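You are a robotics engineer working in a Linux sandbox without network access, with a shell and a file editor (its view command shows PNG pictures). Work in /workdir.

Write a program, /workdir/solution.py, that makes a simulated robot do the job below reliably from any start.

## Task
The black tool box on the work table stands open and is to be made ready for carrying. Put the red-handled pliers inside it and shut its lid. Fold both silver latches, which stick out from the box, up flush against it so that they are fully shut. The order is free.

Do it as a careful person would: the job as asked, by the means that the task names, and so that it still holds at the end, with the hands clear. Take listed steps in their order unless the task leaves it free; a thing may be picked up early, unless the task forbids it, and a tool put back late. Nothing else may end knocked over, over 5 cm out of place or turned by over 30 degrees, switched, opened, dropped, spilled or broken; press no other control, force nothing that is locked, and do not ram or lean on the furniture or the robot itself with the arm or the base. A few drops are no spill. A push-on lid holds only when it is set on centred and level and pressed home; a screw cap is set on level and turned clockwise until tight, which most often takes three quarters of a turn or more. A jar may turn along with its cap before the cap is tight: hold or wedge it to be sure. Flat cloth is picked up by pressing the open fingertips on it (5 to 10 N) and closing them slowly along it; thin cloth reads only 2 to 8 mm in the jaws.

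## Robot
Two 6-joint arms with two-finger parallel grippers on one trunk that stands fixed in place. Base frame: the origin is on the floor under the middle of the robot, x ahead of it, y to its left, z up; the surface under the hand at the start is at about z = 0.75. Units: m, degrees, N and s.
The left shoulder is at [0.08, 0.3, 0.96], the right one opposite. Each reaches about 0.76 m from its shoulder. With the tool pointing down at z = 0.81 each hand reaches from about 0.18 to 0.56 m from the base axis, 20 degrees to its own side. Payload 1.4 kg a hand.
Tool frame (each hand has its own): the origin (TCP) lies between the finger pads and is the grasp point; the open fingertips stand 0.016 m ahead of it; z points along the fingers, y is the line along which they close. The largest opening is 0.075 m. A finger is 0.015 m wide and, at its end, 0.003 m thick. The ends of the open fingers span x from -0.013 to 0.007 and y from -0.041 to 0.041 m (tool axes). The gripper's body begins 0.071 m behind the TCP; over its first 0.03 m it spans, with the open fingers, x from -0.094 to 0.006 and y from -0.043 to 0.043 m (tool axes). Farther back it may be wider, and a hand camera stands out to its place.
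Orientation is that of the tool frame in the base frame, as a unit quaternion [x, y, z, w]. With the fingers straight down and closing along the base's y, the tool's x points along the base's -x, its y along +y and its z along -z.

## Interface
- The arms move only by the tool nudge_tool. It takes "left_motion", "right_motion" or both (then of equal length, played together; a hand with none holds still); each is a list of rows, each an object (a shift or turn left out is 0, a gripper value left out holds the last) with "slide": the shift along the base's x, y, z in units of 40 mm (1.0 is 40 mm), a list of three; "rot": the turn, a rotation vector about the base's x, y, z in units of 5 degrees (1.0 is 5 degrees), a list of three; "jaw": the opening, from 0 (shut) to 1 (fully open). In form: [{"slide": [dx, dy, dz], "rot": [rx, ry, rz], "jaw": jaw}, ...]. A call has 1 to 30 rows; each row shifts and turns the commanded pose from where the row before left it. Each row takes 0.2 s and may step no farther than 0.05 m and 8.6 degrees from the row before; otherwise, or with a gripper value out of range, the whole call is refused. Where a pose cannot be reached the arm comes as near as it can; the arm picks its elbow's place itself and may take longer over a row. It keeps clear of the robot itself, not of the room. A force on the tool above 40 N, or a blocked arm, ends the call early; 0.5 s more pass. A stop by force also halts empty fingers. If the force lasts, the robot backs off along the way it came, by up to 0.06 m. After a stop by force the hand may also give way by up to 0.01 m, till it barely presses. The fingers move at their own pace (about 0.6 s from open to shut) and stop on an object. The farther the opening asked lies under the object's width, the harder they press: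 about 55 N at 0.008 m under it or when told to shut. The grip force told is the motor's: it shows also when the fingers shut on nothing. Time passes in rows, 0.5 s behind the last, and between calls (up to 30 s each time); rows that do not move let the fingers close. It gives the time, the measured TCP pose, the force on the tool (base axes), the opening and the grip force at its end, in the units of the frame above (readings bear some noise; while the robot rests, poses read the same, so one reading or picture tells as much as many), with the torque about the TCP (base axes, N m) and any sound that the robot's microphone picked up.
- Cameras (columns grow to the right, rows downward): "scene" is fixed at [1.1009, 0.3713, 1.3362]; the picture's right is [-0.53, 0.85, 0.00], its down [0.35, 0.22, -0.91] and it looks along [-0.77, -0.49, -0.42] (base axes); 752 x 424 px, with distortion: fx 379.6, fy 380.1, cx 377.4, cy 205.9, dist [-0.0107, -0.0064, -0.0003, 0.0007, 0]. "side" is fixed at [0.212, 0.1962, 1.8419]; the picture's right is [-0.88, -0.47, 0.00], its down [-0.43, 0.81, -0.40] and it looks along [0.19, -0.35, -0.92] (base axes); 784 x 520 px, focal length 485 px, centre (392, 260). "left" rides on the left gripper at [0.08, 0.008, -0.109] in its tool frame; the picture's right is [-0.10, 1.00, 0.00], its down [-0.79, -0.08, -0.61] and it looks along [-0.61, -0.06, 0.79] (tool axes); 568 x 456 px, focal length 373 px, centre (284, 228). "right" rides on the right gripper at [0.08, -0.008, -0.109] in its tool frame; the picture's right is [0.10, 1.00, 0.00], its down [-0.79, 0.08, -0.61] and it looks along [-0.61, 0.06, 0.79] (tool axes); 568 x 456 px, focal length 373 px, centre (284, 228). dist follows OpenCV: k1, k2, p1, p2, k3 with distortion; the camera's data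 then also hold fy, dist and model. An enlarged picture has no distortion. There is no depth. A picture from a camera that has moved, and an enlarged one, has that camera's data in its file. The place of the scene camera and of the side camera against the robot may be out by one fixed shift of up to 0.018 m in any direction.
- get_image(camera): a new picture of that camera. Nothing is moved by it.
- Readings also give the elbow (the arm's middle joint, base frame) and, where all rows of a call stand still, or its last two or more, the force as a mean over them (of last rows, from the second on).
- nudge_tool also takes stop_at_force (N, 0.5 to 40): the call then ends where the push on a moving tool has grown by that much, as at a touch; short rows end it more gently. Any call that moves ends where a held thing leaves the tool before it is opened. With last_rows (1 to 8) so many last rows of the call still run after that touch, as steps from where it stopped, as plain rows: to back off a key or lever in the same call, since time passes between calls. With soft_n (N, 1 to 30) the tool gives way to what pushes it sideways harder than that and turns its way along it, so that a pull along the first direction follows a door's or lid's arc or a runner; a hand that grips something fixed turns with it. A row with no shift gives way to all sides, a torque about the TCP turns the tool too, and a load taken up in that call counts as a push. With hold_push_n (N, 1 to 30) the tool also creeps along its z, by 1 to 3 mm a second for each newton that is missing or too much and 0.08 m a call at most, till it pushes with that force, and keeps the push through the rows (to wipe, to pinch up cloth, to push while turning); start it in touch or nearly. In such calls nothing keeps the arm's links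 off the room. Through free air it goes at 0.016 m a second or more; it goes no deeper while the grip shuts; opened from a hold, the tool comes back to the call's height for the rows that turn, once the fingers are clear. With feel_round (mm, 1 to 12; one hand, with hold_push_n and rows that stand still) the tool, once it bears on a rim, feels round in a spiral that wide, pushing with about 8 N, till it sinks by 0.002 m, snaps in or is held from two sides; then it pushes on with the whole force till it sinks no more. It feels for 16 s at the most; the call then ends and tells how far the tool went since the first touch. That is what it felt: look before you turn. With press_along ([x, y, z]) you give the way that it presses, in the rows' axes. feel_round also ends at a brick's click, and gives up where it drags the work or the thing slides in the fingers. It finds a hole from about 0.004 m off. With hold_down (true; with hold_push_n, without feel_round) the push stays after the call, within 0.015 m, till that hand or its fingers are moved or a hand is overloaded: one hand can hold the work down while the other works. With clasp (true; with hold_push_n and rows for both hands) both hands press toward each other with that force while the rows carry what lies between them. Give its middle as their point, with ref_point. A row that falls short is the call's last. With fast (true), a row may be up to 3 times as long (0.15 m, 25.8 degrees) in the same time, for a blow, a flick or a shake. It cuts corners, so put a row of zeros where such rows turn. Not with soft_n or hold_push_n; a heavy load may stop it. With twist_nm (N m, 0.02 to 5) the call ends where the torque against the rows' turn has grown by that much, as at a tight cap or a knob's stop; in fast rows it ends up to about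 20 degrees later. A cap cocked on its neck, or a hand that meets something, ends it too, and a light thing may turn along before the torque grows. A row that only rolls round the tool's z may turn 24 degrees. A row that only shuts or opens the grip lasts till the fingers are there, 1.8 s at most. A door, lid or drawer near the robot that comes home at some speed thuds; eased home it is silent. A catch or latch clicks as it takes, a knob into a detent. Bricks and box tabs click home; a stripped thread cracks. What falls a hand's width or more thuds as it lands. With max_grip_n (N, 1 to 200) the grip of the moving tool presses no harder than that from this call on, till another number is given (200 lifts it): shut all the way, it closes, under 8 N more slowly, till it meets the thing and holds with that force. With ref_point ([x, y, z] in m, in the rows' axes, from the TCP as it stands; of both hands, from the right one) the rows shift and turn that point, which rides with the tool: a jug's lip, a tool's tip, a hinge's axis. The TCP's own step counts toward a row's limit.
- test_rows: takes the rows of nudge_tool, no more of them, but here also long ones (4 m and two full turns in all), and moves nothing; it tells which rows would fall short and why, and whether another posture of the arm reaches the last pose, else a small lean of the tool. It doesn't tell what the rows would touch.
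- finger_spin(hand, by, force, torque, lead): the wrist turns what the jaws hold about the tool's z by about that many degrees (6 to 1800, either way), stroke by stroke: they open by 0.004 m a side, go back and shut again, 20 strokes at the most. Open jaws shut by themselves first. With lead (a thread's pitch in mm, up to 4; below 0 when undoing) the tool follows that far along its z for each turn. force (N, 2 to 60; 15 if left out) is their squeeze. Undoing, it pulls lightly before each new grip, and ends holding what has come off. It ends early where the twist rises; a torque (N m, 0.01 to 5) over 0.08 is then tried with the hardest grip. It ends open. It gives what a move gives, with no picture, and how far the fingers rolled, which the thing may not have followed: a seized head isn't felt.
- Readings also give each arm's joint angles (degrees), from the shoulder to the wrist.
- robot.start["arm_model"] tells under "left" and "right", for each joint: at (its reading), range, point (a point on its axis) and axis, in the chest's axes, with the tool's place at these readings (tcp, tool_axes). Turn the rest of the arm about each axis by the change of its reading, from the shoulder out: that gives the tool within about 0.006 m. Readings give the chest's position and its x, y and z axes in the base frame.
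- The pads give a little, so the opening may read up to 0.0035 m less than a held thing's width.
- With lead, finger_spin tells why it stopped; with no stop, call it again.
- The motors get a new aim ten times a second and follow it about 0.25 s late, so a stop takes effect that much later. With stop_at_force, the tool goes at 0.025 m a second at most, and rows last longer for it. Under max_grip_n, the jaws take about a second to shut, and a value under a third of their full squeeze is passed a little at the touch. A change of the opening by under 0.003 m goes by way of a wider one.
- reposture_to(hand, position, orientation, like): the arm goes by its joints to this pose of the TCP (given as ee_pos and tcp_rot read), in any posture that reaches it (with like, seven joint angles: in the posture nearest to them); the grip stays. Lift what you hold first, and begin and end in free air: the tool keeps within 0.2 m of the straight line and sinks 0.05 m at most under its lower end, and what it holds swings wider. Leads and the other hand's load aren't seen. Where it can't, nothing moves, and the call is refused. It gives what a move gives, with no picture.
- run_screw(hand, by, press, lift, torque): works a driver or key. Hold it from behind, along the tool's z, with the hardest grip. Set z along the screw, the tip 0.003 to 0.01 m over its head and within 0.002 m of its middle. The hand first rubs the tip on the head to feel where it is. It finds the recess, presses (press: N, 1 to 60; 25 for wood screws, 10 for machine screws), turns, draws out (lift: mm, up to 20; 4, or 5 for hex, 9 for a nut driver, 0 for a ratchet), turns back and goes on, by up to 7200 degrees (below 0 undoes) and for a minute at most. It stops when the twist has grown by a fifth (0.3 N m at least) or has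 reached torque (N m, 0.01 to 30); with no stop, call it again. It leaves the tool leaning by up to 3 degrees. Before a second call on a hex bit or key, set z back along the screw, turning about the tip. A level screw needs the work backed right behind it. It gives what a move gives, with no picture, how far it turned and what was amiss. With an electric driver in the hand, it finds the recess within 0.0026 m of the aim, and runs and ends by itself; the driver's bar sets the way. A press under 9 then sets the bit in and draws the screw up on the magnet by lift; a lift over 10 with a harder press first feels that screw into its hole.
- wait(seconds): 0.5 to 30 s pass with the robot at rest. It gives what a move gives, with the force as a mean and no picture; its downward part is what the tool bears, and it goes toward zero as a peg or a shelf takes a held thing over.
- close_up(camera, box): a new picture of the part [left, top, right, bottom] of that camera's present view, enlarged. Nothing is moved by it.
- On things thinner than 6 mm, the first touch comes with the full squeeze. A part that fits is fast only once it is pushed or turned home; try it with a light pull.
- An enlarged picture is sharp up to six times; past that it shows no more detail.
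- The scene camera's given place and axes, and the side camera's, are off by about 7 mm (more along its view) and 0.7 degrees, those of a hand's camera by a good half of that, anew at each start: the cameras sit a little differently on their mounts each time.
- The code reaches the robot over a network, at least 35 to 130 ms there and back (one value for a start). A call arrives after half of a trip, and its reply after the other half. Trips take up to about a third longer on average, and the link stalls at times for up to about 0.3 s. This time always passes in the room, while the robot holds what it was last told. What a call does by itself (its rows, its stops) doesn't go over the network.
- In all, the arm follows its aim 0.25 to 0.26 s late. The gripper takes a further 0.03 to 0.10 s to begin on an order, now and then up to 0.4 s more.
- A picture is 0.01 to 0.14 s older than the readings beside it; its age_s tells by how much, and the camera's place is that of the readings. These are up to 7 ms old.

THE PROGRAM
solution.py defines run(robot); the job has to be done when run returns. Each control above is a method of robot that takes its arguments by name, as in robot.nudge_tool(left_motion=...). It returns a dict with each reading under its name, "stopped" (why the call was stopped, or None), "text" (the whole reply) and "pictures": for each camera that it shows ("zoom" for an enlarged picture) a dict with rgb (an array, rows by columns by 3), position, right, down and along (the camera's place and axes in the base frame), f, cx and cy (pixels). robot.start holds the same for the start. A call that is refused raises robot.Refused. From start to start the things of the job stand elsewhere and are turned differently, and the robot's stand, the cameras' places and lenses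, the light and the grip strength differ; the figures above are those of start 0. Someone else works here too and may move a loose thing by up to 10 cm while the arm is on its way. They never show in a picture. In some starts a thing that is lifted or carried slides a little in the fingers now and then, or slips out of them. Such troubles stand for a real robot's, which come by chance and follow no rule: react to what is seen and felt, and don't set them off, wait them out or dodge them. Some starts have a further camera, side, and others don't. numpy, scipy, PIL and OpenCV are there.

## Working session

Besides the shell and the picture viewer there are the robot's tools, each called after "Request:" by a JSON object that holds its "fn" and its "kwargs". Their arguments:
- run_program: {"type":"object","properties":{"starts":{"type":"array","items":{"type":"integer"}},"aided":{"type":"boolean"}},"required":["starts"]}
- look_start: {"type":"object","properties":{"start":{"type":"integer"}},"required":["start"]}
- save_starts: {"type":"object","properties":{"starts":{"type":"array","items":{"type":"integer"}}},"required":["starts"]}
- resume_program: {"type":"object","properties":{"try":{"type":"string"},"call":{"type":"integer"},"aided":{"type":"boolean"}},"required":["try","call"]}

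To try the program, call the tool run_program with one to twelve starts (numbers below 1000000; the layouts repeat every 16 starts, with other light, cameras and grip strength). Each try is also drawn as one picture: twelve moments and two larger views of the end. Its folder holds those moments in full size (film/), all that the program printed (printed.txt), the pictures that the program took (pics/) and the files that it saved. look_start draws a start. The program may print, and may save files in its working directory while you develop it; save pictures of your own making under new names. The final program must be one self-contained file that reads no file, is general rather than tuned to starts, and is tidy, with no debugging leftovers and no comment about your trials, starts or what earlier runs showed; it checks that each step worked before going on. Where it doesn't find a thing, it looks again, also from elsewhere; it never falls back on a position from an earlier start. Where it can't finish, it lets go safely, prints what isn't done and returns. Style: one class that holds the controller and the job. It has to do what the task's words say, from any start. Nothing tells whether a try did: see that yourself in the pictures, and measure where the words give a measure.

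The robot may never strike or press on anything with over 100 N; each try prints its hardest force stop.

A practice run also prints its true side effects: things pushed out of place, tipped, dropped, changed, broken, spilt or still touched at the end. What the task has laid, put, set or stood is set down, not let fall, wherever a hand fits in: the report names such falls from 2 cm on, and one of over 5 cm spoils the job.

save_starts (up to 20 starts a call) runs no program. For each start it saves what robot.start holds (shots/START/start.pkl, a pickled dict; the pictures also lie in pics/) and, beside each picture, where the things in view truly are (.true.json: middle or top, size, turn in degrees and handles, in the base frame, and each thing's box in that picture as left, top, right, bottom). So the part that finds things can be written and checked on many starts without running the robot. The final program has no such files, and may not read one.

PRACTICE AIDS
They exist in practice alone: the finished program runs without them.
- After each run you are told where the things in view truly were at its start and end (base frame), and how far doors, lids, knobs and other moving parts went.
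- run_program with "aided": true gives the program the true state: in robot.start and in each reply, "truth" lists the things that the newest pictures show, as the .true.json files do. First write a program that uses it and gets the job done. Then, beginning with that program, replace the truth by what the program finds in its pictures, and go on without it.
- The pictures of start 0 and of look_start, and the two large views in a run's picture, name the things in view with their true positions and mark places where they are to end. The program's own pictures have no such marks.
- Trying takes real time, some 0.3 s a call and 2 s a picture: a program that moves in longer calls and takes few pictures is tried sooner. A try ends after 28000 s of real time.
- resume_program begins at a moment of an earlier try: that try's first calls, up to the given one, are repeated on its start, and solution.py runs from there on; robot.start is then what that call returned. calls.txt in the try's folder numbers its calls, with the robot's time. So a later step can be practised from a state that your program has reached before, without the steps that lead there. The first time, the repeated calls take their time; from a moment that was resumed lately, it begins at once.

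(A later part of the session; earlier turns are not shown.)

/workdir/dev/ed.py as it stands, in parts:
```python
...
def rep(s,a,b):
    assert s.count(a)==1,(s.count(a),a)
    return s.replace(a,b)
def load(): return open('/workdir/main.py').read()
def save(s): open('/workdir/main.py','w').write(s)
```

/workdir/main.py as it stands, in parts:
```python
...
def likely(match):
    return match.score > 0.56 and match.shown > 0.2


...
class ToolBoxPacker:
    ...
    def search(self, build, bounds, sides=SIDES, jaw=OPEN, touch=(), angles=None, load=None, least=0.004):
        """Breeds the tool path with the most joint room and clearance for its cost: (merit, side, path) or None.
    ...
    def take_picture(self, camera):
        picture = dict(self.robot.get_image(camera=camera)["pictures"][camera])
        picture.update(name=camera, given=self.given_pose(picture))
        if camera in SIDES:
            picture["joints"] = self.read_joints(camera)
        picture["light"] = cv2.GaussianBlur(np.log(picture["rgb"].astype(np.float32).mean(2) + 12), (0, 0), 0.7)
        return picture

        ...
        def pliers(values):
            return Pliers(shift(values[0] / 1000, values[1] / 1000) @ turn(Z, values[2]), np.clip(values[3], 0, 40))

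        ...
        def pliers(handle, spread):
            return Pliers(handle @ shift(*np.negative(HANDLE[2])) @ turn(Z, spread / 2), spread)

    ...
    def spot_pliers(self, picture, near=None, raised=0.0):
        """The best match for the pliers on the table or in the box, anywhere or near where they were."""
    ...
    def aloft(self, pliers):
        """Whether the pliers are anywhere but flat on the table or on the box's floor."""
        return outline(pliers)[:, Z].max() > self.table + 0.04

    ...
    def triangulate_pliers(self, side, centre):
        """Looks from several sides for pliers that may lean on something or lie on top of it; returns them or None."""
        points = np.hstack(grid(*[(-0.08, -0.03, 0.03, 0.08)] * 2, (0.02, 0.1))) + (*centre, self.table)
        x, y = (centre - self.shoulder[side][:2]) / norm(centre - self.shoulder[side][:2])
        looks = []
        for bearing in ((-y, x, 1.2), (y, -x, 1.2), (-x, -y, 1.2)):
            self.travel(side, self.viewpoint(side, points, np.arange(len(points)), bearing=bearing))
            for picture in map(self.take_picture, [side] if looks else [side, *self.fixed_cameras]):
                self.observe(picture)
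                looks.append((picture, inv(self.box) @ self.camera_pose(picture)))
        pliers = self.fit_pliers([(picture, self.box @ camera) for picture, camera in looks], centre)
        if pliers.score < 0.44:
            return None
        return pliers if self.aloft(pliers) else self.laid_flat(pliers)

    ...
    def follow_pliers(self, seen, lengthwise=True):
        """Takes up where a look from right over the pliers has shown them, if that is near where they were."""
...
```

```bash
cd /workdir && sed -n 1240,1660p main.py
```

```text
    def plan_lifting(self, side, load):
        """The best way up, after a draw sideways if something stands over the pliers: (merit, side, path) or None."""
        tool, outward, share = self.tool(side), turn(Z, np.degrees(self.joints(side)[0])), np.linspace(0, 1, 7)

        def build(x, y, slant_x, slant_y, rearing, swing):
            rise = 0.19 * share
            paths = about(tool, shift(x + slant_x * rise, y + slant_y * rise, 0.012 + rise) @ turn(Z, swing * share)
                          @ outward @ turn(Y, -rearing * share) @ inv(outward)) @ tool
            return paths, 15 * np.hypot(x, y) + 0.5 * np.hypot(slant_x, slant_y) + 0.006 * (abs(rearing) + abs(swing))

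        bounds = ((-0.04, 0.1), (-0.05, 0.05), (-0.6, 0.6), (-0.6, 0.6), (-20, 50), (-45, 45))
        return self.search(build, bounds, (side,), HELD, ("table",), load=load, least=-0.01)

    def plan_setting_down(self, side, load):
        """The best way down into the box for pliers that lie so in the hand: (merit, side, path) or None."""
        way = (self.box[:2, 3] - self.shoulder[side][:2]) @ self.box[:2, :2]
        outward = turn(Z, np.degrees(np.arctan2(way[Y], way[X])))
        heights = np.array([0.23, 0.18, 0.13, 0.09, 0.05, 0.012, 0])

        def build(x, y, roll, tilt, lean, slant_x, slant_y, rearing):
            end = outward @ leaning(0, tilt, lean) @ turn(Z, roll)
            hanging = place(end @ FINGERTIP, outline(load))[..., Z]
            tips = place(end, [(0, -HELD / 2, 0), (0, HELD / 2, 0)])[..., Z]
            lift = np.maximum(PLIERS_MIDDLE - hanging.min(-1), 0.002 - tips.min(-1))
            reared = outward @ turn(Y, -rearing * (heights / heights[0]) ** 2) @ inv(outward) @ end
            paths = self.box @ shift(x + slant_x * heights, y + slant_y * heights, lift + heights) @ reared @ FINGERTIP
            fall = lift + hanging.mean(-1) - PLIERS_MIDDLE
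            cost = 25 * fall + 100 * np.maximum(fall - 0.014, 0) + 0.3 * np.hypot(slant_x, slant_y) + 0.005 * rearing
            return paths, cost

        bounds = ((-0.06, 0.06), (-0.14, 0.14), (-115, 115), (-10, 50), (-30, 30), (-0.7, 0.7), (-0.9, 0.9), (0, 45))
        return self.search(build, bounds, (side,), HELD + 0.012, ("floor", "table"), load=load)

    def pick_up(self):
        """Grasps the pliers and lifts them; returns the hand, or None if they had to be shut or slid first."""
        sides = [side for side in SIDES if self.distance_to(side, self.pliers) < 0.6]
        plan = self.plan_grasp(sides) or self.plan_tugging(sides)
        if not plan:
            self.obstacles.clear()
            raise RuntimeError("no hand can get at the pliers")
        side, above = plan[1], plan[2][0]
        self.park(other(side))
        self.sight_box(side, above)
        self.pliers = self.inspect_pliers(side, self.pliers, above)
        if not self.pliers:
            raise RuntimeError("the pliers are no longer where they were")
        grasping = self.plan_grasp([side])
        plan = grasping or self.plan_tugging([side])
        if not plan:
            raise RuntimeError(f"the {side} hand cannot get at the pliers")
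        width = self.seize(*plan[1:])
        if grasping and abs(width - HELD) > 0.012:
            self.grip(side, OPEN)
            raise RuntimeError("the pliers were not caught by both handles")
        in_hand = inv(self.tool(side)) @ self.pliers.pose
        load = Pliers(shift(y=-in_hand[Y, 3]) @ in_hand)
        lifting = grasping and self.plan_lifting(side, load)
        if not lifting:
            self.tug(side)
            return None
        self.load[side], self.way_up = load, [shift(z=0.012) @ self.tool(side), *lifting[2]]
        self.move(side, self.way_up, pace=0.015)
        return side

    def seize(self, side, path, jaw):
        """Goes down the path and shuts the fingers on the pliers; returns their width.

        A look on the way centres the fingers. A look at the table, whose height is then felt,
        places them along the pliers, and tells whether it is the table that they have met.
        """
        self.travel(side, path[0], jaw)
        self.move(side, path[1], pace=0.02)
        if not self.sink(side, path[2]):
            self.note_obstacle(side)
        path = inv(self.pliers.pose) @ path
        self.follow_pliers(self.spot_pliers(self.take_picture(side), self.pliers), lengthwise=False)
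        self.settle(side, self.pliers.pose @ path[2], most=0.012)
        if self.aloft(self.pliers):
            if self.sink(side, self.pliers.pose @ path[3]):
                self.move(side, self.pliers.pose @ path[4], pace=0.008)
                self.settle(side, self.pliers.pose @ path[4], within=0.003, most=0.015)
            return self.grip(side, 0.0)
        for _ in range(3):
            if self.sink(side, self.pliers.pose @ path[3]):
                self.touch_down(side, self.pliers.pose @ path[3], 0.045, give=0.007)
            felt = self.pliers.pose[Z, 3] - self.miss(side, self.pliers.pose @ path[4])[Z]
            raised = felt - self.table - PLIERS_MIDDLE
            picture = self.take_picture(side)
            touched, below = (self.spot_pliers(picture, self.pliers, height) for height in (raised, 0.0))
            held_up = raised > 0.01 and below.score > touched.score
            self.follow_pliers(below if held_up else touched)
            along, across, _ = (inv(self.pliers.pose) @ self.tool(side) - path[4])[:3, 3]
            if held_up and (abs(across) < 0.008 or raised > 0.028):
                self.note_obstacle(side)
            if abs(along) < 0.009 and abs(across) < 0.01 and not held_up:
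                return self.grip(side, 0.0)
            self.move(side, shift(z=0.025) @ self.tool(side), pace=0.01)
            self.settle(side, shift(z=0.015) @ self.pliers.pose @ path[3], within=0.001)
        raise RuntimeError("the fingers do not come down around the pliers")

    def follow_pliers(self, seen, lengthwise=True):
        """Takes up where a look from right over the pliers has shown them, if that is near where they were."""
        change = inv(self.pliers.pose) @ seen.pose
        if not likely(seen):
            raise RuntimeError("the pliers are no longer where they were")
        if (abs(change[:2, 3]) > (0.045, 0.022)).any() or change[X, X] < 0.96 or seen.spread > self.pliers.spread + 12:
            self.pliers = seen
            raise RuntimeError("the pliers have moved")
        change[X, 3] *= lengthwise
        self.pliers = self.pliers._replace(pose=self.pliers.pose @ change)

    def note_obstacle(self, side):
        """Marks the thing that holds the hand up, on the side that the torque points to, and gives up this go."""
        torque = self.reading[side + "_ft_torque"]
        along, across = np.array([-torque[Y], torque[X], 0]) @ self.pliers.pose[:3, :2]
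        if abs(across) > 0.5 * abs(along):
            heading, distance = 90 * np.sign(across), self.jaw[side] / 2 + 0.008
        else:
            heading, distance = 180 * (along < 0), 0.05
        x, y = (inv(self.pliers.pose) @ self.tool(side))[:2, 3]
        self.obstacles.append(self.pliers.pose @ shift(x, y, -PLIERS_MIDDLE) @ turn(Z, heading)
                              @ shift(distance + OBSTACLE[X], 0, OBSTACLE[Z]))
        raise RuntimeError("something lies too close beside the pliers")

    def room_to_grasp(self, poses):
        """For poses of the pliers: the clearance of the best straight lift, less where the joints run out."""
        pitch, flip = grid(PITCHES[1:-1], (0, 180))
        holds = shift(PLIERS_BALANCE, 0, (0, 0.06, 0.12)) @ turn(Z, flip) @ self.hold(pitch)
        gaps = []
        for side in SIDES:
            joints, room = self.inverse(side, poses[:, None, None] @ holds)
            gap = self.clearance(side, joints, OPEN, self.solids(), ("table",), Pliers(inv(holds[:, :1])), parked=True)
            gaps.append(np.minimum(gap, room / 250))
        return np.min(gaps, -1).max((0, 2))

    def tug(self, side):
        """Slides and turns the pinched pliers, by no more than is of use, to where there is room to grasp them.

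        They are not drawn out beyond the box's front, where the table may end.
        """
        tool, share = self.tool(side), np.linspace(0, 1, 7)
        x, y, angle = grid(*[np.linspace(-0.08, 0.08, 9)] * 2, np.linspace(-40, 40, 5))
        slides = about(tool, shift(x * share, y * share) @ turn(Z, angle * share))
        joints, room = self.inverse(side, slides @ tool)
        gaps = self.clearance(side, joints, PINCH, self.solids(), ("table",), moved(self.pliers, inv(tool)))
        squeeze = np.maximum(np.minimum(gaps[:, 0], 0.012) - gaps.min(1), 0) + np.maximum(3 - room[:, 1:].min(1), 0)
        effort = (0.25 * np.hypot(x, y) + 0.0002 * abs(angle))[:, 0]
        start = self.laid_flat(self.pliers)
        ends = slides[:, -1] @ start.pose
        before, after = (middle(Pliers(inv(self.box) @ poses))[..., X] for poses in (start.pose, ends))
        outward = np.maximum(min(before, -DEPTH - 0.02) - after, 0)
        gain = np.minimum(self.room_to_grasp(ends), 0.04 if self.obstacles else 0.022)
        for slide in slides[np.argmax(gain - effort - 5 * (squeeze + outward)), 1:]:
            self.move(side, shift(z=0.003) @ slide @ tool, pace=0.008)
            if norm(self.reading[side + "_force"][:Z]) > BUMP:
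                break
        self.pliers = moved(self.pliers, self.tool(side) @ inv(tool))
        self.release(side)
        self.back_off(side)

    def holds(self, side):
        """Whether the hand still has the pliers; if not, it is noted where they have left it."""
        if self.load[side] is not None and self.reading[side + "_grip_width"] < 0.008:
            self.pliers, self.load[side] = moved(self.load[side], self.tool(side)), None
        return self.load[side] is not None

    def set_down(self, side):
        """Carries the pliers over the box, lowers them till they rest on its floor and lets go."""
        self.find_box()
        plan = self.plan_setting_down(side, self.load[side])
        if not plan:
            raise RuntimeError("there is no way to set the pliers down in the box")
        path, box = plan[2], self.box
        self.travel(side, path[0], pace=0.025)
        if not self.observe(self.take_picture(side)):
            self.find_box()
        if not self.holds(side) or norm((self.box - box)[:3, 3]) > 0.025:
            raise RuntimeError("the pliers have slipped or the box has moved")
        path = self.box @ inv(box) @ path
        self.settle(side, path[0], within=0.004)
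        self.move(side, path[1:-1], pace=0.012)
        self.let_go(side, path[-2])
        self.move(side, path[-3::-1], pace=0.02)

    def let_go(self, side, pose):
        """Lowers the pliers from the pose till they bear on what is under them, and opens the fingers a little."""
        self.touch_down(side, pose, 0.075, give=0.018)
        self.pliers, self.load[side] = self.laid_flat(moved(self.load[side], self.tool(side))), None
        self.release(side)

    def stow_pliers(self):
        """One go at the pliers; True once they are seen to lie in the box."""
        side = next((side for side in SIDES if self.holds(side)), None)
        if side is None:
            self.find_pliers()
            if self.in_box(self.pliers):
                return True
            side = self.pick_up()
        if side:
            self.set_down(side)
        return False

    # ------------------------------------------------------------------ shutting the lid

    def lid_stages(self, angles):
        """The angles of all parts while the lid goes through these."""
        return np.where(np.arange(4) == LID, np.array(angles)[:, None], self.angles)

    def plan_lowering(self, angle, sides):
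        """The best way to take the lid's edge between the open fingers and lower it: (merit, side, path) or None."""
        spots = np.array([(-0.055, LENGTH, -90), (-0.075, LENGTH, -90)]
                         + [(-DEPTH, y, 0) for y in (0.165, 0.055, -0.055, -0.165)]
                         + [(-0.075, -LENGTH, 90), (-0.055, -LENGTH, 90)])
        share, half = np.r_[0, np.linspace(0, 1, 11), 1, 1], (LID_TOP - HINGE[Z]) / 2
        overlap = np.interp(angle * (1 - share), (0, 20, WIDE_OPEN[LID]), (0.028, 0.04, 0.045))
        before, after = np.r_[overlap[0] + 0.033, np.zeros(13)], np.r_[np.zeros(12), 0.04, 0.075]

        def build(spot, first_skew, last_skew, first_dip, last_dip, flip):
            x, y, facing = np.moveaxis(spots[spot.astype(int)], -1, 0)
            skew, dip = first_skew + share * (last_skew - first_skew), first_dip + share * (last_dip - first_dip)
            slope = np.radians(dip)
            deep = overlap + OPEN / 2 * abs(np.sin(slope))
            under = -half * np.cos(slope)
            over = np.maximum(np.tan(slope), 0) * (deep + half * np.sin(slope)) - under
            centre = np.where(share < 0.85, (under + over) / 2, under + OPEN / 2)
            angles = angle + share * (np.degrees(0.009 / (HINGE[X] - x)) - angle)
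            paths = (self.box @ self.part_pose(LID, angles) @ shift(x, y, HINGE[Z] + half) @ turn(Z, facing + skew)
                     @ shift(-after) @ turn(Y, 90 + dip) @ shift(-centre, 0, deep - before)
                     @ turn(Z, 90 * np.sign(flip)) @ FINGERTIP)
            cost = 0.006 * (abs(first_skew) + abs(last_skew)) + 0.015 * (abs(first_dip) + last_dip) + 5 * (x + DEPTH)
            return paths, cost

        bounds = ((0, len(spots) - 0.01), (-35, 35), (-35, 35), (-25, 15), (0, 20), (-1, 1))
        touch = [()] + [("lid", "lid side")] * 9 + [("lid", "lid side", "body")] * 4
        return self.search(build, bounds, sides, touch=touch, angles=self.lid_stages(angle + share * (3 - angle)))

    def plan_drawing(self, angle):
        """The best way to pinch a side wall of the lid and draw it to the other hand: (merit, side, path) or None."""
        share = np.r_[0, np.linspace(0, 1, 6), 1]
        angles = angle + share * (HANDOVER - angle)

        def build(end, x, first_dip, last_dip, flip):
            paths = (self.box @ self.part_pose(LID, angles) @ shift(x, np.sign(end) * (LENGTH - WALL / 2), HINGE[Z])
                     @ turn(Y, first_dip + share * (last_dip - first_dip))
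                     @ shift(z=np.r_[-0.025, np.full(6, 0.026), -0.04]) @ turn(Z, 180 * (flip > 0)) @ FINGERTIP)
            return paths, 0.01 * abs(first_dip) + 0.015 * abs(last_dip - first_dip) + 8 * (x + DEPTH)

        bounds = ((-1, 1), (-0.075, -0.01), (-30, 30), (-30, 40), (-1, 1))
        sides = [side for side in SIDES if self.plan_lowering(HANDOVER, [other(side)])]
        return self.search(build, bounds, sides, PINCH, ("lid side",), self.lid_stages(angles))

    def aim_at_box(self, side, path):
        """Looks at the box from near the path's start and moves the path by what that has shown."""
        box = self.box
        self.park(other(side))
        self.sight_box(side, path[0])
        change = inv(box) @ self.box
        if norm(change[:3, 3]) > 0.025 or change[X, X] < 0.997:
            raise RuntimeError("the box is not where it was")
        return self.box @ inv(box) @ path

    def shut_lid(self):
        """One go at the lid; True once it is seen to be shut."""
        angle = self.angles[LID]
        if angle < 2.5:
            return True
        lowering = self.plan_lowering(angle, self.free_hands)
        awkward = not (lowering and lowering[0] > 1.5 or self.drawn) and angle > HANDOVER + 15
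        drawing = self.plan_drawing(angle) if awkward else None
        if not (lowering or drawing):
            self.check_part(self.free_hands[0], LID)
            if abs(self.angles[LID] - angle) < 3:
                raise RuntimeError("no hand can get at the lid")
            return False
        _, side, path = drawing or lowering
        path = self.aim_at_box(side, path)
        if abs(self.angles[LID] - angle) < 3:
            self.travel(side, path[0], PINCH if drawing else OPEN)
            self.settle(side, path[0])
            self.move(side, path[1], pace=0.012)
            (self.draw_lid if drawing else self.lower_lid)(side, path)
        return False

    def draw_lid(self, side, path):
        """Pinches the lid's wall, lightly so that it can pivot between the pads, draws it over and keeps holding it."""
        if self.grip(side, 0.0, force=12) < WALL / 2:
            raise RuntimeError("the lid's wall was not caught")
        self.move(side, path[2:-1], pace=0.008)
        self.drawn[side], self.angles[LID] = path, HANDOVER
        self.box_may_have_slid(0.004)
        self.find_box(lid_moved=True)

    def leave_lid(self, side, put_back=False):
        """Lets go of the drawn lid: where it is, or after putting it back where it stood open."""
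        path = self.drawn.pop(side)
        if put_back and self.reading[side + "_grip_width"] > WALL / 2:
            path = path[::-1]
            self.move(side, path[2:-1], pace=0.008)
            self.angles[LID] = WIDE_OPEN[LID]
        self.grip(side, PINCH)
        self.move(side, path[-1], pace=0.012)
        self.back_off(side)
        self.park(side)

    def lower_lid(self, side, path):
        """Lowers the lid, whose edge is between the open fingers, and slides them out from under it."""
        if self.drawn:
            self.leave_lid(other(side))
        self.trim[side] = np.zeros(3)
        self.move(side, path[2:8], pace=0.012)
        self.move(side, path[8:-2], pace=0.006)
        self.angles[LID] = 0.0
        self.move(side, path[-2:], pace=0.004)
        self.box_may_have_slid(0.004)
        self.find_box(lid_moved=True)
        self.check_part(side, LID)

    def check_part(self, side, part):
        """Measures how far the lid or a latch stands open, with that hand's camera and the fixed ones."""
        self.back_off(side)
        pictures = [self.sight_box(side)] + [self.take_picture(camera) for camera in self.fixed_cameras]
        self.angles[part] = self.measure_lid(pictures) if part == LID else self.scan_angles(part, pictures)

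    # ------------------------------------------------------------------ folding the latches

    def plan_folding(self, part):
        """The best hand and way for the shut fingers to get under a latch and wipe it up."""
        x, z = np.transpose(LATCH_TRACK)
        track = self.box @ shift(x, LATCH_PIVOTS[part - LEFT_LATCH][Y], z)

        def build(heading, tilt, roll):
            cost = 0.012 * abs(heading) + 0.025 * abs(tilt - 72) + 0.012 * abs(abs(roll) - 90)
            return track @ leaning(heading, tilt) @ turn(Z, roll) @ FINGERTIP, cost

        plan = self.search(build, ((-60, 60), (48, 85), (-125, 125)), jaw=0.0, touch=(PART_NAMES[part],))
        if not plan:
            raise RuntimeError(f"no hand can get at the {PART_NAMES[part]}")
        return plan[1:]

    def fold_latch(self, part):
        """One go at a latch, pushed on till it clicks; True once it is seen to be shut."""
        side, path = self.plan_folding(part)
        path = self.aim_at_box(side, path)
        self.travel(side, path[0], 0.0)
        self.move(side, path[1], pace=0.02)
        self.settle(side, path[1])
        pushes = [shift(*(depth * self.box[:3, X])) @ path[-3] for depth in np.linspace(0.004, 0.032, 8)]
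        for leg in (path[2:-2], *pushes):
            self.move(side, leg, pace=0.008)
            clicked = "click" in self.reading["text"]
            if clicked:
                break
        self.angles[part] = 0.0
        self.move(side, path[-1], pace=0.015)
        self.box_may_have_slid(0.003)
        self.check_part(side, part)
        if self.angles[part] < (20 if clicked else 6):
            self.angles[part] = 0.0
        return self.angles[part] == 0

    # ------------------------------------------------------------------ the job

    def get_ready(self):
        for side in SIDES:
            if self.tool(side)[Z, 3] < TABLE + 0.18:
                self.move(side, shift(-0.06, 0, 0.09) @ self.tool(side))
            self.park(side)
        self.find_box()
        return True

    def draw_back(self, put_down=False):
        """Takes the hands clear. Held pliers stay in the hand, or else are put down where they came from."""
        for side in [*self.free_hands, *self.drawn]:
            try:
                if side in self.drawn:
                    self.leave_lid(side, put_back=True)
                if not self.holds(side) and self.jaw[side] == 0:
                    self.release(side)
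                self.back_off(side)
                if self.holds(side) and put_down:
                    self.travel(side, self.way_up[-1], pace=0.025)
                    self.move(side, self.way_up[::-1], pace=0.015)
                    self.let_go(side, self.way_up[0])
                    self.back_off(side)
                if not self.holds(side):
                    self.park(side)
            except RuntimeError as trouble:
                print(f"While drawing back: {trouble}.")

    def achieve(self, step, *arguments):
        """Repeats a step till it has worked; after a mishap the hands draw clear and the box is looked at anew."""
        mishap = False
        for _ in range(14):
            try:
                if mishap and self.box_found:
                    self.draw_back()
                    self.box_may_have_slid(0.005)
                    self.find_box(lid_moved=True)
                mishap = False
                if step(*arguments):
                    return True
            except RuntimeError as trouble:
                print(f"Trying again: {trouble}.")
                mishap = True
        return False

    def run(self):
        stowed = self.achieve(self.get_ready) and self.achieve(self.stow_pliers)
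        shut = stowed and self.achieve(self.shut_lid)
        done = {"the pliers are not in the box": stowed, "the lid is not shut": shut}
        for part in (RIGHT_LATCH, LEFT_LATCH):
            done[f"the {PART_NAMES[part]} is not shut"] = shut and self.achieve(self.fold_latch, part)
        self.draw_back(put_down=True)
        if all(done.values()):
            print("Done: the pliers are in the box, and its lid and both latches are shut.")
        else:
            print("Not done: " + "; ".join(lack for lack, met in done.items() if not met) + ".")


def run(robot):
    ToolBoxPacker(robot).run()
```

```bash
cd /workdir && ls -t dev/t5*.py | head -8 && cat dev/t57.py && echo ---- && cat dev/t56.py && echo ---- && cat dev/t55.py | head -80; ls runs | tail -8
```

```text
dev/t57.py
dev/t56.py
dev/t55.py
dev/t54.py
dev/t53.py
dev/t52.py
dev/t51.py
dev/t50.py
from t41 import *
for l in 'AD':
    j=make(l)
    for pose in (j.box@shift(-0.15,0,0.06)@turn(Y,-46)@turn(Z,180), j.box@shift(-0.1,-0.24,0.005)@turn(Z,20), j.box@shift(-0.17,-0.3,0.005)@turn(Z,100)):
        j.pliers=Pliers(pose,25);j.q={s:j.inverse(s,j.rest_pose(s))[0] for s in SIDES}
        g=j.plan_tugging([s for s in SIDES if j.distance_to(s,j.pliers)<0.6])
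        if not g: print('none');continue
        j.move(g[1],g[2]);b=middle(moved(j.pliers,inv(j.box)));j.tug(g[1]);print(l,b.round(3),middle(moved(j.pliers,inv(j.box))).round(3))
----
import re,glob,numpy as np
for f in sorted(glob.glob('/workdir/runs/*_start*/log.txt')):
    cur=None;last=None
    for l in open(f):
        s=l.strip()
        m=re.match(r'[lr] t([\d.]+) n(\d+) tip \[([^\]]*)\]',s)
        if m: last=np.array(m[3].split(),float)
        if s.startswith('tug'): cur=last
        if s.startswith('back_off') and cur is not None:
            print(f.split('/')[-2],np.round(cur[:2]*100,1),'->',np.round(last[:2]*100,1));cur=None
----
import re,glob,sys
n=0
for f in sorted(glob.glob('/workdir/runs/*_start*/log.txt')):
    carry=None;out=[];armed=False
    for l in open(f):
        s=l.strip()
        if s.startswith(('seize','pick_up')): armed=True;carry=None
        if s.startswith('tug'): armed=False;carry=None
        m=re.match(r'[lr] t([\d.]+) n(\d+) tip \[([^\]]*)\].* w ([\d.]+)(.*)',s)
        if m:
            w=float(m[4]);z=float(m[3].split()[2])
            if armed and carry is None and 0.04<w<0.056 and z<0.02: carry=[];side=s[0];armed=False
            if carry is not None and s[0]==side:
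                t=re.search(r'tilt (\d+)',s)
                if w>0.06: out.append(('ok',carry));carry=None;continue
                carry.append((float(m[1]),w,int(t[1]) if t else -1,z))
                if w<0.01: out.append(('DROP',carry));carry=None
        if s.startswith('let_go') and carry: out.append(('ok',carry));carry=None
    for k,c in out:
        w=[x[1] for x in c if x[1]>0.01]
        if (w and max(w)-min(w)>0.0003):
            print(f.split('/')[-2],k,' '.join(f'{x[1]*1000:.1f}/{x[2]}@{x[3]*100:.0f}' for x in c[:12]))
    n+=len(out)
print(n)
041_start326
041_start327
042_start324
042_start325
042_start328
042_start329
042_start331
042_start335
```

```bash
cd /workdir && awk 'length > 120' main.py | wc -l; python - <<'E'
import ast,re
src=open('main.py').read()
t=ast.parse(src)
names=set()
for n in ast.walk(t):
    if isinstance(n,(ast.FunctionDef,)): names.add(n.name)
for n in t.body:
    if isinstance(n,ast.Assign):
        for x in ast.walk(n.targets[0]):
            if isinstance(x,ast.Name): names.add(x.id)
    if isinstance(n,(ast.Import,ast.ImportFrom)):
        for a in n.names: names.add(a.asname or a.name)
for nm in sorted(names):
    if len(re.findall(r'\b'+nm+r'\b',src))<2: print('unused',nm)
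# unused locals
for f in ast.walk(t):
    if isinstance(f,ast.FunctionDef):
        st={x.id for x in ast.walk(f) if isinstance(x,ast.Name) and isinstance(x.ctx,ast.Store)}
        ld={x.id for x in ast.walk(f) if isinstance(x,ast.Name) and isinstance(x.ctx,ast.Load)}
        args={a.arg for a in f.args.args}
        for u in (st|args)-ld-{'_','self'}: print('unused local',f.name,u)
attrs=set(re.findall(r'self\.(\w+)',src))
for a in sorted(attrs):
    if len(re.findall(r'\b'+a+r'\b',src))<2: print('attr',a)
E
```

```text
0
unused __init__
```

```bash
cd /workdir && for f in t50 t51 t52 t53 t54; do echo "== $f"; cat dev/$f.py | head -50; done; cat dev/log.py | head -80
```

```text
== t50
import sys,json,glob,time,pickle
from rp import *
np.set_printoptions(suppress=True,precision=3,linewidth=170)
j=ToolBoxPacker(R(pickle.load(open('/workdir/shots/5/start.pkl','rb'))))
def pic(n):
    f=glob.glob(f'/workdir/runs/036_start707077/pics/{n:03d}_*.png')[0]
    p=json.load(open(f[:-3]+'json'));p['rgb']=cv2.imread(f)[:,:,::-1].copy();p['name']=f[:-4].split('_')[-1];p['given']=j.given_pose(p)
    if p['name'] in SIDES: p['joints']=j.inverse(p['name'],p['given']@inv(j.lens_mounts[p['name']]))[0]
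    p['light']=cv2.GaussianBlur(np.log(p['rgb'].astype(np.float32).mean(2)+12),(0,0),0.7)
    return p
j.robot_balls=lambda:(np.array([[0,0,5.]]),np.array([0.01]))
looks={}
j.observe(pic(60),True)
for n in (61,60,64,72,75,77,82,85,94,97,99,102,105):
    p=pic(n);ok=j.observe(p);looks[n]=(p,j.camera_pose(p));print(n,bool(ok),j.state[0,:3])
pickle.dump((looks,j.state),open('/tmp/looks.pkl','wb'))
== t51
from rp import *
np.set_printoptions(suppress=True,precision=3,linewidth=170)
j=ToolBoxPacker(R(pickle.load(open('/workdir/shots/5/start.pkl','rb'))))
looks,j.state=pickle.load(open('/tmp/looks.pkl','rb'));j.box_found=True
ims=[]
for k,ns in enumerate(((60,61,72,75,77),(60,61,64,72,85),(61,72,75,85),(61,75,77,85),(61,72,77,82))):
  for rep in range(2):
    t=time.time();m=j.fit_pliers([looks[n] for n in ns],np.array([0.45,-0.15])+j.rng.normal(size=2)*.04)
    print(ns,f'{time.time()-t:.1f}s',place(m.pose,[(-0.047,0,0)])[0],m.pose[:3,X],m.pose[:3,Z],round(m.spread),round(m.score,2))
  if k==0:
    for n in (60,61,64,72,75,85):
        p,c=looks[n];im=p['rgb'][:,:,::-1].copy()
        for u in j.project(p,place(inv(c),outline(m)))[0]: cv2.circle(im,(int(u[0]),int(u[1])),2,(0,255,0),-1)
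        ims.append(cv2.resize(im,(510,400)))
montage(ims,3,'/workdir/v/a.jpg')
== t52
from t41 import *
def propped(j,rng):
    while True:
        kind=rng.choice(['end','end','front','seat','corner'])
        tilt=rng.uniform(42,68);jaws_up=rng.uniform()<0.6;skew=rng.uniform(-25,25)
        if kind=='seat':
            return kind,Pliers(shift(rng.uniform(.42,.55),rng.uniform(-.4,-.25),0.83)@turn(Z,rng.uniform(-180,180)))
        if kind=='corner':
            return kind,Pliers(j.box@shift(-DEPTH+0.04,-LENGTH+0.04,RIM+0.009)@turn(Z,-45+180*jaws_up+skew/2)@shift(0.047))
        wall=shift(rng.uniform(-.07,.07),-LENGTH)@turn(Z,90) if kind=='end' else shift(-DEPTH,rng.choice([rng.uniform(-.06,.06),rng.uniform(-.19,-.16)]))
        s=np.sin(np.radians(tilt));L=min(0.165,(RIM+0.004)/s)
        f=j.box@wall@shift(-0.012)@turn(Z,skew)@shift(-L*np.cos(np.radians(tilt)),0,0.002)@turn(Y,-tilt)
        return f'{kind} {tilt:.0f} {"jaws" if jaws_up else "handles"}',Pliers(f@(shift(0.125) if jaws_up else shift(0.04)@turn(Z,180)),4)
def trial(j):
    out=''
    for n in range(4):
        j.q={s:j.inverse(s,j.rest_pose(s))[0] for s in SIDES};j.load={s:None for s in SIDES}
        sides=[s for s in SIDES if j.distance_to(s,j.pliers)<0.6]
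        g=j.plan_grasp(sides)
        if g:
            side=g[1]
            try: j.travel(side,g[2][0],OPEN)
            except RuntimeError: return out+' NOWAYIN'
            j.move(side,g[2]);load=Pliers(inv(j.tool(side))@j.pliers.pose)
            out+=f" grasp {side[0]} {g[0]:.1f} pitch {np.degrees(np.arcsin(load.pose[2,0])):.0f} tool {np.degrees(np.arccos(-j.tool(side)[2,2])):.0f}"
            l=j.plan_lifting(side,load)
            if l:
                j.load[side]=load;j.move(side,l[2])
                p=j.plan_setting_down(side,load)
                if not p: return out+' NOSET'
                try: j.travel(side,p[2][0],HELD)
                except RuntimeError: return out+' NOWAY'
                z=place(p[2][-1],outline(load))[:,Z]
                return out+f' lift {l[0]:.1f} set {p[0]:.1f} fall {(z.mean()-z.min())*1000:.0f}'
            out+=' NOLIFT'
        else:
            g=j.plan_tugging(sides)
            if not g: return out+' NOTUG'
            side=g[1];j.move(side,g[2])
        b=j.pliers;j.tug(side);c=j.pliers.pose@inv(b.pose)
        out+=f" tug {side[0]} {g[0]:.1f} {np.round((middle(j.pliers)-middle(b))[:2]*1000)} {np.degrees(np.arctan2(c[1,0],c[0,0])):.0f};"
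        return out
rng=np.random.default_rng(int(sys.argv[1]));J={l:make(l) for l in LAY}
for n in range(int(sys.argv[2])):
    l=rng.choice(list(LAY));j=J[l];k,j.pliers=propped(j,rng)
    print(l,k,middle(j.pliers),trial(j),flush=True)
== t53
from rp import *
d=shots(sys.argv[1]);ims=[]
for k in map(int,sys.argv[2:]):
    j,p,t=restore(d,k);im=(255*(p['rgb'][:,:,::-1]/255.)**0.8).astype(np.uint8);im=cv2.resize(im,(380,305))
    cv2.putText(im,f"#{k} {p['name']}",(4,16),0,0.55,(0,255,255),2);ims.append(im)
montage(ims,4,'/workdir/v/a.jpg')
== t54
import re,glob
from rp import *
np.set_printoptions(suppress=True,precision=3,linewidth=170)
def sets(run):
    for f in sorted(glob.glob(f'/workdir/runs/{run:03d}_start*')):
        d=pickle.load(open(f+'/shots.pkl','rb'));cur=None
        for l in open(f+'/log.txt'):
            if 'triangulate_pliers' in l: cur=[]
            m=re.search(r'picture #(\d+)',l)
            if m and cur is not None: cur.append(int(m[1]))
            if 'fit3d' in l and cur:
                looks=[]
                for k in cur:
                    j,p,t=restore(d,k);j2=restore(d,min(k+1,len(d[1])-1))[0]
                    looks.append((p,inv(j2.box)@j2.camera_pose(p)))
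                yield f[-6:]+f':{cur[0]}',j2,[(p,j2.box@c) for p,c in looks],t
                cur=None
if __name__=='__main__':
    import importlib
    fit=importlib.import_module(sys.argv[1]).fit if sys.argv[1]!='main' else ToolBoxPacker.fit_pliers
    for run in map(int,sys.argv[2:]):
      for name,j,looks,t in sets(run):
        tp=t['pliers'];off=j.box[:3,3]-t['floor']['top'];out=''
        for rep in range(2):
            t0=time.time();m=fit(j,looks,np.array(tp['centre'][:2])+j.rng.normal(size=2)*0.03)
            e=place(m.pose,[(-0.047,0,0)])[0]-off-tp['centre']
            out+=f" | {m.score:.2f} err {np.round(e*1000).astype(int)} tilt {np.degrees(np.arccos(abs(m.pose[2,2]))):.0f} hd {np.degrees(np.arctan2(m.pose[1,0],m.pose[0,0])):.0f} sp {m.spread:.0f} {time.time()-t0:.0f}s"
        print(name,looks[0][0]['name'][0],f"true tilt {tp['tilt']} yaw {tp['yaw']}",out,flush=True)


# ---- development logging
import pickle, time, traceback
NO_SIDE = @NOSIDE@
_log = open('log.txt', 'w')
def L(*a): print(*a, file=_log, flush=True)
np.set_printoptions(suppress=True, precision=3, linewidth=200)
class Dev(ToolBoxPacker):
    shots = []; depth = 0; truth = {}
    def note(self, r):
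        for x in r.get('truth', []): self.truth[x['name'] if 'top' not in x else 'floor'] = x
    def tr(self):
        t = self.truth
        if not all(k in t for k in ('tool box', 'tool box lid', 'left catch', 'right catch')): return ''
        return f"lid {t['tool box lid']['now']} L {t['left catch']['now']} R {t['right catch']['now']} box {t['tool box']['centre']} pl {t.get('pliers',{}).get('centre')} {t.get('pliers',{}).get('yaw')} tilt {t.get('pliers',{}).get('tilt')}"
    def play(self, side, rows, **o):
        aim = self.aim[side]
        try: super().play(side, rows, **o)
        finally:
            r = self.reading; self.note(r); d = to_vector(inv(shift(*aim[:3, 3])) @ self.read_pose(side) @ inv(inv(shift(*aim[:3, 3])) @ aim))
            tip = (inv(self.box) @ self.tool(side) @ inv(FINGERTIP))[:3, 3]
            extra = [l for l in r['text'].split('\n') if 'heard' in l or 'reach' in l]
            L('  ' * self.depth + f"{side[0]} t{r['time_s']} n{len(rows)} tip {tip} err {np.round(d[:3]*1000)} {np.round(np.degrees(d[3:]),1)} trim {np.round(self.trim[side]*1000)} F {r[side+'_force']} T {r[side+'_ft_torque']} w {r[side+'_grip_width']}", r['stopped'] or '', extra or '', '|', self.tr())
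    def take_picture(self, camera):
        p = super().take_picture(camera)
        keep = {k: getattr(self, k) for k in ('state', 'covariance', 'angles', 'box_found', 'pliers', 'load', 'jaw', 'last_look', 'obstacles')}
        keep['pliers'] = self.pliers and tuple(self.pliers); keep['load'] = {k: v and tuple(v) for k, v in self.load.items()}
        keep['reading'] = {k: v for k, v in self.reading.items() if k != 'pictures'}
        self.shots.append(pickle.dumps((camera, {k: v for k, v in p.items() if k not in ('rgb', 'light')}, cv2.imencode('.png', p['rgb'])[1], keep, self.truth)))
        L('  ' * self.depth + f'picture #{len(self.shots)-1} {camera}')
        return p
    def fuse(self, picture, fit, limit=np.inf):
        ok = super().fuse(picture, fit, limit)
        if not ok: L('  ' * self.depth + 'SURPRISE ' + picture['name'])
        return ok
    def observe(self, picture, anywhere=False, lids=()):
        f = super().observe(picture, anywhere, lids)
        L('  ' * self.depth + f"observe {picture['name']} {anywhere}", f and f"q {f['fitted'].sum()/f['expected'].sum():.2f} n {f['expected'].round()} ang {f['angles'].round(1)}", 'box', self.state[0, :3], np.degrees(self.state[0, 3:]).round(1), (np.degrees(self.joint_errors(picture['name'])).round(1).tolist(), (self.shoulder_error(picture['name']) * 1000).round().tolist()) if picture['name'] in SIDES else '')
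        return f
    def spot_pliers(self, picture, near=None, raised=0.0):
        m = super().spot_pliers(picture, near, raised)
        L('  ' * self.depth + f"spot {picture['name']} score {m.score:.2f} shown {m.shown:.2f} at {middle(m)} {np.degrees(np.arctan2(m.pose[1,0],m.pose[0,0])):.1f} spread {m.spread:.0f} raised {raised:.3f}")
        return m
    def fit_pliers(self, looks, centre):
        m = super().fit_pliers(looks, centre)
        L('  ' * self.depth + f"fit3d score {m.score:.2f} at {place(m.pose, [(-0.047, 0, 0)])[0]} x {m.pose[:3, X]} z {m.pose[:3, Z]} spread {m.spread:.0f} eyes {[c[:3, 3].round(2).tolist() for _, c in looks]} truth {self.truth.get('pliers')}")
        return m
    def measure_lid(self, pictures):
        m = super().measure_lid(pictures)
        L('  ' * self.depth + f"lidangle {m}")
        return m
    def scan_angles(self, part, pictures):
        m = super().scan_angles(part, pictures)
        L('  ' * self.depth + f"angle {PART_NAMES[part]} {m}")
        return m
    def search(self, *a, **k):
        p = super().search(*a, **k)
        L('  ' * self.depth + 'search', p and (round(float(p[0]), 2), p[1], np.degrees(self.inverse(p[1], p[2][[0, -1]])[0]).round().tolist()))
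        return p
def _wrap(name):
    inner = getattr(ToolBoxPacker, name)
    def outer(self, *a, **k):
        L('  ' * self.depth + name, [x for x in a if isinstance(x, (str, int))]); self.depth += 1
        try: return inner(self, *a, **k)
        except RuntimeError as e: L('  ' * self.depth + '!!', e); raise
        finally: self.depth -= 1
    setattr(Dev, name, outer)
for _n in 'restate_aim sink note_obstacle travel back_off settle touch_down find_box sight_box find_pliers triangulate_pliers inspect_pliers pick_up seize tug plan_lifting aim_at_box set_down let_go stow_pliers shut_lid draw_lid leave_lid lower_lid fold_latch check_part draw_back'.split():
    if hasattr(ToolBoxPacker, _n): _wrap(_n)
def run(robot):
    if NO_SIDE: robot.start['pictures'].pop('side', None)
    j = Dev(robot); j.note(robot.start)
    try: j.run()
    except Exception: L(traceback.format_exc()); print(traceback.format_exc()[-600:])
    pickle.dump(({k: v for k, v in robot.start.items()}, j.shots), open('shots.pkl', 'wb'))
    print('t', j.reading['time_s'], 'cpu', round(time.process_time()))
```

```bash
cd /workdir && grep -n -i -E "fit_pliers|triang|Trying|spot_pl" runs/042_start331/log.txt | head -70; grep -h -i "fit_pliers" runs/04[12]_start*/log.txt | head -60
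```

```text
115:      triangulate_pliers ['right']
166:      triangulate_pliers ['right']
197:      triangulate_pliers ['right']
245:      triangulate_pliers ['right']
278:      triangulate_pliers ['left']
337:      triangulate_pliers ['right']
415:      triangulate_pliers ['left']
478:      triangulate_pliers ['right']
526:      triangulate_pliers ['left']
565:      triangulate_pliers ['right']
596:      triangulate_pliers ['right']
644:      triangulate_pliers ['right']
675:      triangulate_pliers ['right']
724:      triangulate_pliers ['right']
761:      triangulate_pliers ['right']
800:      triangulate_pliers ['left']
836:      triangulate_pliers ['left']
897:      triangulate_pliers ['left']
967:      triangulate_pliers ['left']
1017:      triangulate_pliers ['left']
1060:      triangulate_pliers ['left']
1115:      triangulate_pliers ['left']
1167:      triangulate_pliers ['left']
1202:      triangulate_pliers ['right']
1233:      triangulate_pliers ['right']
1281:      triangulate_pliers ['right']
1313:      triangulate_pliers ['right']
1361:      triangulate_pliers ['right']
1392:      triangulate_pliers ['right']
1442:      triangulate_pliers ['right']
1473:      triangulate_pliers ['right']
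1521:      triangulate_pliers ['right']
1552:      triangulate_pliers ['right']
1600:      triangulate_pliers ['right']
1632:      triangulate_pliers ['right']
1680:      triangulate_pliers ['right']
1711:      triangulate_pliers ['right']
1776:      triangulate_pliers ['left']
1822:      triangulate_pliers ['right']
1862:      triangulate_pliers ['left']
1906:      triangulate_pliers ['right']
1937:      triangulate_pliers ['right']
```

```bash
cd /workdir && grep -h "fit3d" runs/04[012]_start*/log.txt runs/039_start*/log.txt | python -c "
import sys,re
import numpy as np
for l in sys.stdin:
    m=re.search(r'score (\S+) at \[([^\]]*)\].*centre.: \[([^\]]*)\]',l)
    if m:
        a=np.array(m[2].split(),float);b=np.array(m[3].split(','),float)
        print(m[1],int(np.linalg.norm(a-b)*1000),end=' | ')
"; echo; sed -n 100,260p runs/042_start331/log.txt | grep -v -E "^\s+[lr] t|observe|picture #|travel" | cut -c1-200
```

```text
0.81 11 | 0.29 13 | 0.59 12 | 0.55 16 | 0.72 9 | 0.70 7 | 0.74 12 | 0.71 10 | 0.78 12 | 0.70 14 | 0.72 20 | 0.72 21 | 0.00 884 | 0.66 13 | 0.48 12 | 0.76 10 | 0.79 10 | 0.63 8 | 0.42 7 | 0.73 8 | 0.48 10 | 0.40 16 | 0.61 16 | 0.58 16 | 0.32 15 | 0.26 38 | 0.41 17 | 0.35 15 | 0.39 17 | 0.41 17 | 0.50 17 | 0.60 14 | 0.55 15 | 0.61 15 | 0.40 15 | 0.41 16 | 0.31 30 | 0.21 22 | 0.22 35 | 0.43 18 | 0.33 63 | 0.25 14 | 0.24 62 | 0.32 61 | 0.63 16 | 0.50 16 | 0.56 16 | 0.46 16 | 0.58 16 | 0.41 15 | 0.60 17 | 0.59 16 | 0.51 16 | 0.59 25 | 0.54 18 | 0.61 17 | 0.63 17 | 0.42 16 | 0.34 20 | 0.41 16 | 0.35 17 | 0.62 17 | 0.56 17 | 0.76 9 | 
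draw_back []
  back_off ['left']
  back_off ['right']
find_box []
PROPPED lid 105.0 L 100.0 R 100.0 box [0.535, 0.039, 0.819] pl [0.386, -0.023, 0.832] 98.0 tilt 73
stow_pliers []
  find_pliers []
    inspect_pliers ['right']
      triangulate_pliers ['right']
        fit3d score 0.40 at [ 0.374 -0.013  0.836] x [0.123 0.26  0.958] z [-0.498 -0.819  0.286] spread 22 eyes [[0.2, -0.06, 1.12], [0.99, 0.63, 1.2], [0.38, -0.25, 1.12], [0.32, -0.12, 1.05]] truth
    spot scene score 0.39 shown 0.98 at [ 0.719 -0.049  0.756] -175.0 spread 24 raised 0.000
    spot right score 0.57 shown 0.43 at [ 0.783 -0.351  0.756] -121.8 spread 0 raised 0.000
    spot left score 0.90 shown 0.39 at [ 0.45  -0.02   0.763] -46.9 spread 34 raised 0.000
    inspect_pliers ['right']
      spot right score 0.74 shown 0.77 at [0.377 0.022 0.764] 74.5 spread 25 raised 0.000
      spot right score 0.59 shown 0.78 at [ 0.407 -0.002  0.756] 39.1 spread 27 raised 0.000
      spot right score 0.66 shown 0.80 at [0.404 0.015 0.757] 52.3 spread 27 raised 0.000
      triangulate_pliers ['right']
        fit3d score 0.61 at [ 0.372 -0.014  0.835] x [0.114 0.268 0.957] z [-0.488 -0.823  0.289] spread 24 eyes [[0.2, -0.08, 1.08], [0.98, 0.63, 1.19], [0.3, -0.19, 1.16], [0.29, -0.17, 1.15]] truth
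  pick_up []
    search (0.21, 'left', [[-61.0, 44.0, 59.0, 74.0, -26.0, -102.0], [-47.0, 31.0, 92.0, 47.0, -24.0, -86.0]])
    search (0.74, 'left', [[-75.0, 48.0, 65.0, 74.0, -25.0, 57.0], [-56.0, 36.0, 83.0, 59.0, -25.0, 78.0]])
    search (-1.82, 'left', [[-74.0, 69.0, 44.0, 74.0, -32.0, 67.0], [-66.0, 48.0, 100.0, 34.0, -33.0, 77.0]])
    search None
    search (2.28, 'right', [[27.0, -27.0, 156.0, -5.0, -27.0, -20.0], [39.0, 10.0, 142.0, -31.0, -17.0, -12.0]])
    search (2.47, 'right', [[24.0, -31.0, 161.0, -18.0, -33.0, -15.0], [39.0, 7.0, 145.0, -43.0, -19.0, -9.0]])
    search (-2.16, 'right', [[54.0, -28.0, 147.0, 9.0, 16.0, -3.0], [58.0, 26.0, 147.0, -43.0, 19.0, -0.0]])
    search None
    sight_box ['right']
    inspect_pliers ['right']
      triangulate_pliers ['right']
        fit3d score 0.58 at [ 0.375 -0.011  0.833] x [0.156 0.301 0.941] z [-0.474 -0.813  0.338] spread 23 eyes [[0.28, -0.03, 1.16], [0.98, 0.63, 1.19], [0.24, -0.24, 1.18], [0.26, -0.2, 1.15]] trut
    search (2.31, 'right', [[26.0, -22.0, 153.0, -5.0, -28.0, -20.0], [39.0, 13.0, 139.0, -29.0, -18.0, -12.0]])
    search (2.5, 'right', [[25.0, -26.0, 159.0, -19.0, -32.0, -14.0], [38.0, 10.0, 142.0, -42.0, -20.0, -9.0]])
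    search (-2.12, 'right', [[55.0, -24.0, 147.0, 7.0, 18.0, -2.0], [58.0, 27.0, 146.0, -43.0, 19.0, 0.0]])
    search None
    seize ['right']
      sink ['right']
      spot right score 0.36 shown 0.60 at [0.299 0.047 0.866] 124.0 spread 23 raised 0.000
      !! the pliers are no longer where they were
    !! the pliers are no longer where they were
  !! the pliers are no longer where they were
draw_back []
  back_off ['left']
  back_off ['right']
find_box []
  angle lid 105.0
  angle lid 105.0
  lidangle 105.0
stow_pliers []
  find_pliers []
    inspect_pliers ['right']
      triangulate_pliers ['right']
        fit3d score 0.32 at [ 0.374 -0.013  0.835] x [0.097 0.234 0.967] z [-0.468 -0.847  0.252] spread 23 eyes [[0.16, -0.03, 1.09], [0.98, 0.63, 1.2], [0.41, -0.27, 1.16], [0.29, -0.2, 1.05]] truth
```

```bash
cd /workdir && cat dev/prop.py; cat mk.sh; cat dev/ed.py
```

```text
def prop(j):
    j.achieve(j.get_ready)
    j.achieve(lambda: any(map(j.holds, SIDES)) or (j.find_pliers(), j.pick_up()) and any(map(j.holds, SIDES)))
    side = next(s for s in SIDES if j.holds(s)); load = j.load[side]; j.find_box()
    rng = np.random.default_rng(int(np.sum(j.robot.start['pictures']['scene']['rgb'])) % 2**31)
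    h = np.array([0.15, 0.11, 0.07, 0.035, 0.004])
    for kind in list(rng.permutation(['end', 'end', 'end', 'front'])):
        def build(along, tilt, skew, flip, sx, sy):
            ends = np.where((flip > 0)[..., None, None], shift(0.125), shift(0.04) @ turn(Z, 180))
            if kind == 'corner':
                pose = j.box @ shift(-DEPTH + 0.04, -LENGTH + 0.04, RIM + 0.012) @ turn(Z, -45 + 180 * (flip > 0) + skew / 2) @ shift(0.047)
            else:
                wall = shift(0.07 * along, -LENGTH) @ turn(Z, 90) if kind == 'end' else shift(-DEPTH, 0.05 * along)
                n = np.minimum(0.165, (RIM + 0.004) / np.sin(np.radians(tilt)))
                pose = j.box @ wall @ shift(-0.018) @ turn(Z, skew) @ shift(-n * np.cos(np.radians(tilt)), 0, 0.002) @ turn(Y, -tilt) @ ends
            return shift(sx * h, sy * h, h) @ pose @ inv(load.pose), 0.3 * np.hypot(sx, sy) + 0.03 * abs(tilt - 62) + 0.02 * abs(skew)
        plan = j.search(build, ((-1, 1), (55, 68), (-15, 15), (-1, 1), (-0.6, 0.6), (-0.6, 0.6)), (side,), HELD + 0.012, ('table', 'body', 'floor'), load=load, least=0.0)
        if plan: break
    print('PROP', kind, plan and round(plan[0], 1)); L('PROP', kind)
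    path = plan[2]
    j.travel(side, path[0], pace=0.025); j.settle(side, path[0], within=0.004); j.move(side, path[1:], pace=0.008); j.settle(side, path[-1], within=0.003, most=0.025)
    j.pliers, j.load[side] = moved(load, j.tool(side)), None
    j.release(side); j.move(side, shift(*(-0.04 * j.tool(side)[:3, Z])) @ j.tool(side), pace=0.01); j.draw_back()
    j.find_box(); print('PROPPED', j.tr()); L('PROPPED', j.tr())
def run(robot):
    if int(np.sum(robot.start['pictures']['left']['rgb'])) % 2: robot.start['pictures'].pop('side', None)
    j = Dev(robot); j.note(robot.start)
    try:
        prop(j)
        ok = j.achieve(j.stow_pliers); j.draw_back(put_down=True); print('stowed', ok, j.tr(), j.fixed_cameras)
    except Exception: L(traceback.format_exc()); print(traceback.format_exc()[-600:])
    pickle.dump(({k: v for k, v in robot.start.items()}, j.shots), open('shots.pkl', 'wb'))
    print('t', j.reading['time_s'], 'cpu', round(time.process_time()))
#!/bin/bash
# mk.sh [True|False|expr]  -> dev solution
cd /workdir; (cat main.py; sed "s/@NOSIDE@/${1:-False}/" dev/log.py) > solution.py; python -m pyflakes main.py 2>/dev/null; python -c "import ast;ast.parse(open('solution.py').read())"
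import re
def method(s,name,new):
    """replace method `name` (with decorators) by text new"""
    m=re.search(r'(    @\w+\n)*    def '+name+r'\(.*?(?=\n    @|\n    def |\n    # ---|\n\ndef )',s,re.S)
    assert m,name
    return s[:m.start()]+(new.strip('\n')+'\n' if new else '')+s[m.end()+(0 if new else 1):]
def rep(s,a,b):
    assert s.count(a)==1,(s.count(a),a)
    return s.replace(a,b)
def load(): return open('/workdir/main.py').read()
def save(s): open('/workdir/main.py','w').write(s)
```

```bash
cd /workdir && cp main.py dev/main_v36.py && cat > dev/e37.py <<'E'
from ed import *
s=load()
s=rep(s,"if pliers.score < 0.44:","if pliers.score < 0.39:")
s=rep(s,"""        self.follow_pliers(self.spot_pliers(self.take_picture(side), self.pliers), lengthwise=False)
""","""        seen = self.spot_pliers(self.take_picture(side), self.pliers)
        if likely(seen) or not self.aloft(self.pliers):
            self.follow_pliers(seen, lengthwise=False)
""")
save(s)
E
cd dev && python e37.py && cd .. && cp main.py dev/main_v37.py && (cat main.py; sed "s/@NOSIDE@/False/" dev/log.py; sed 's/ok = j.achieve(j.stow_pliers)/n = []; ok = j.achieve(lambda: n.append(1) or len(n) > 6 or j.stow_pliers())/' dev/prop.py) > solution.py && python -c "import ast;ast.parse(open('solution.py').read())" && tail -8 solution.py
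```

```text
    if int(np.sum(robot.start['pictures']['left']['rgb'])) % 2: robot.start['pictures'].pop('side', None)
    j = Dev(robot); j.note(robot.start)
    try:
        prop(j)
        n = []; ok = j.achieve(lambda: n.append(1) or len(n) > 6 or j.stow_pliers()); j.draw_back(put_down=True); print('stowed', ok, j.tr(), j.fixed_cameras)
    except Exception: L(traceback.format_exc()); print(traceback.format_exc()[-600:])
    pickle.dump(({k: v for k, v in robot.start.items()}, j.shots), open('shots.pkl', 'wb'))
    print('t', j.reading['time_s'], 'cpu', round(time.process_time()))
```

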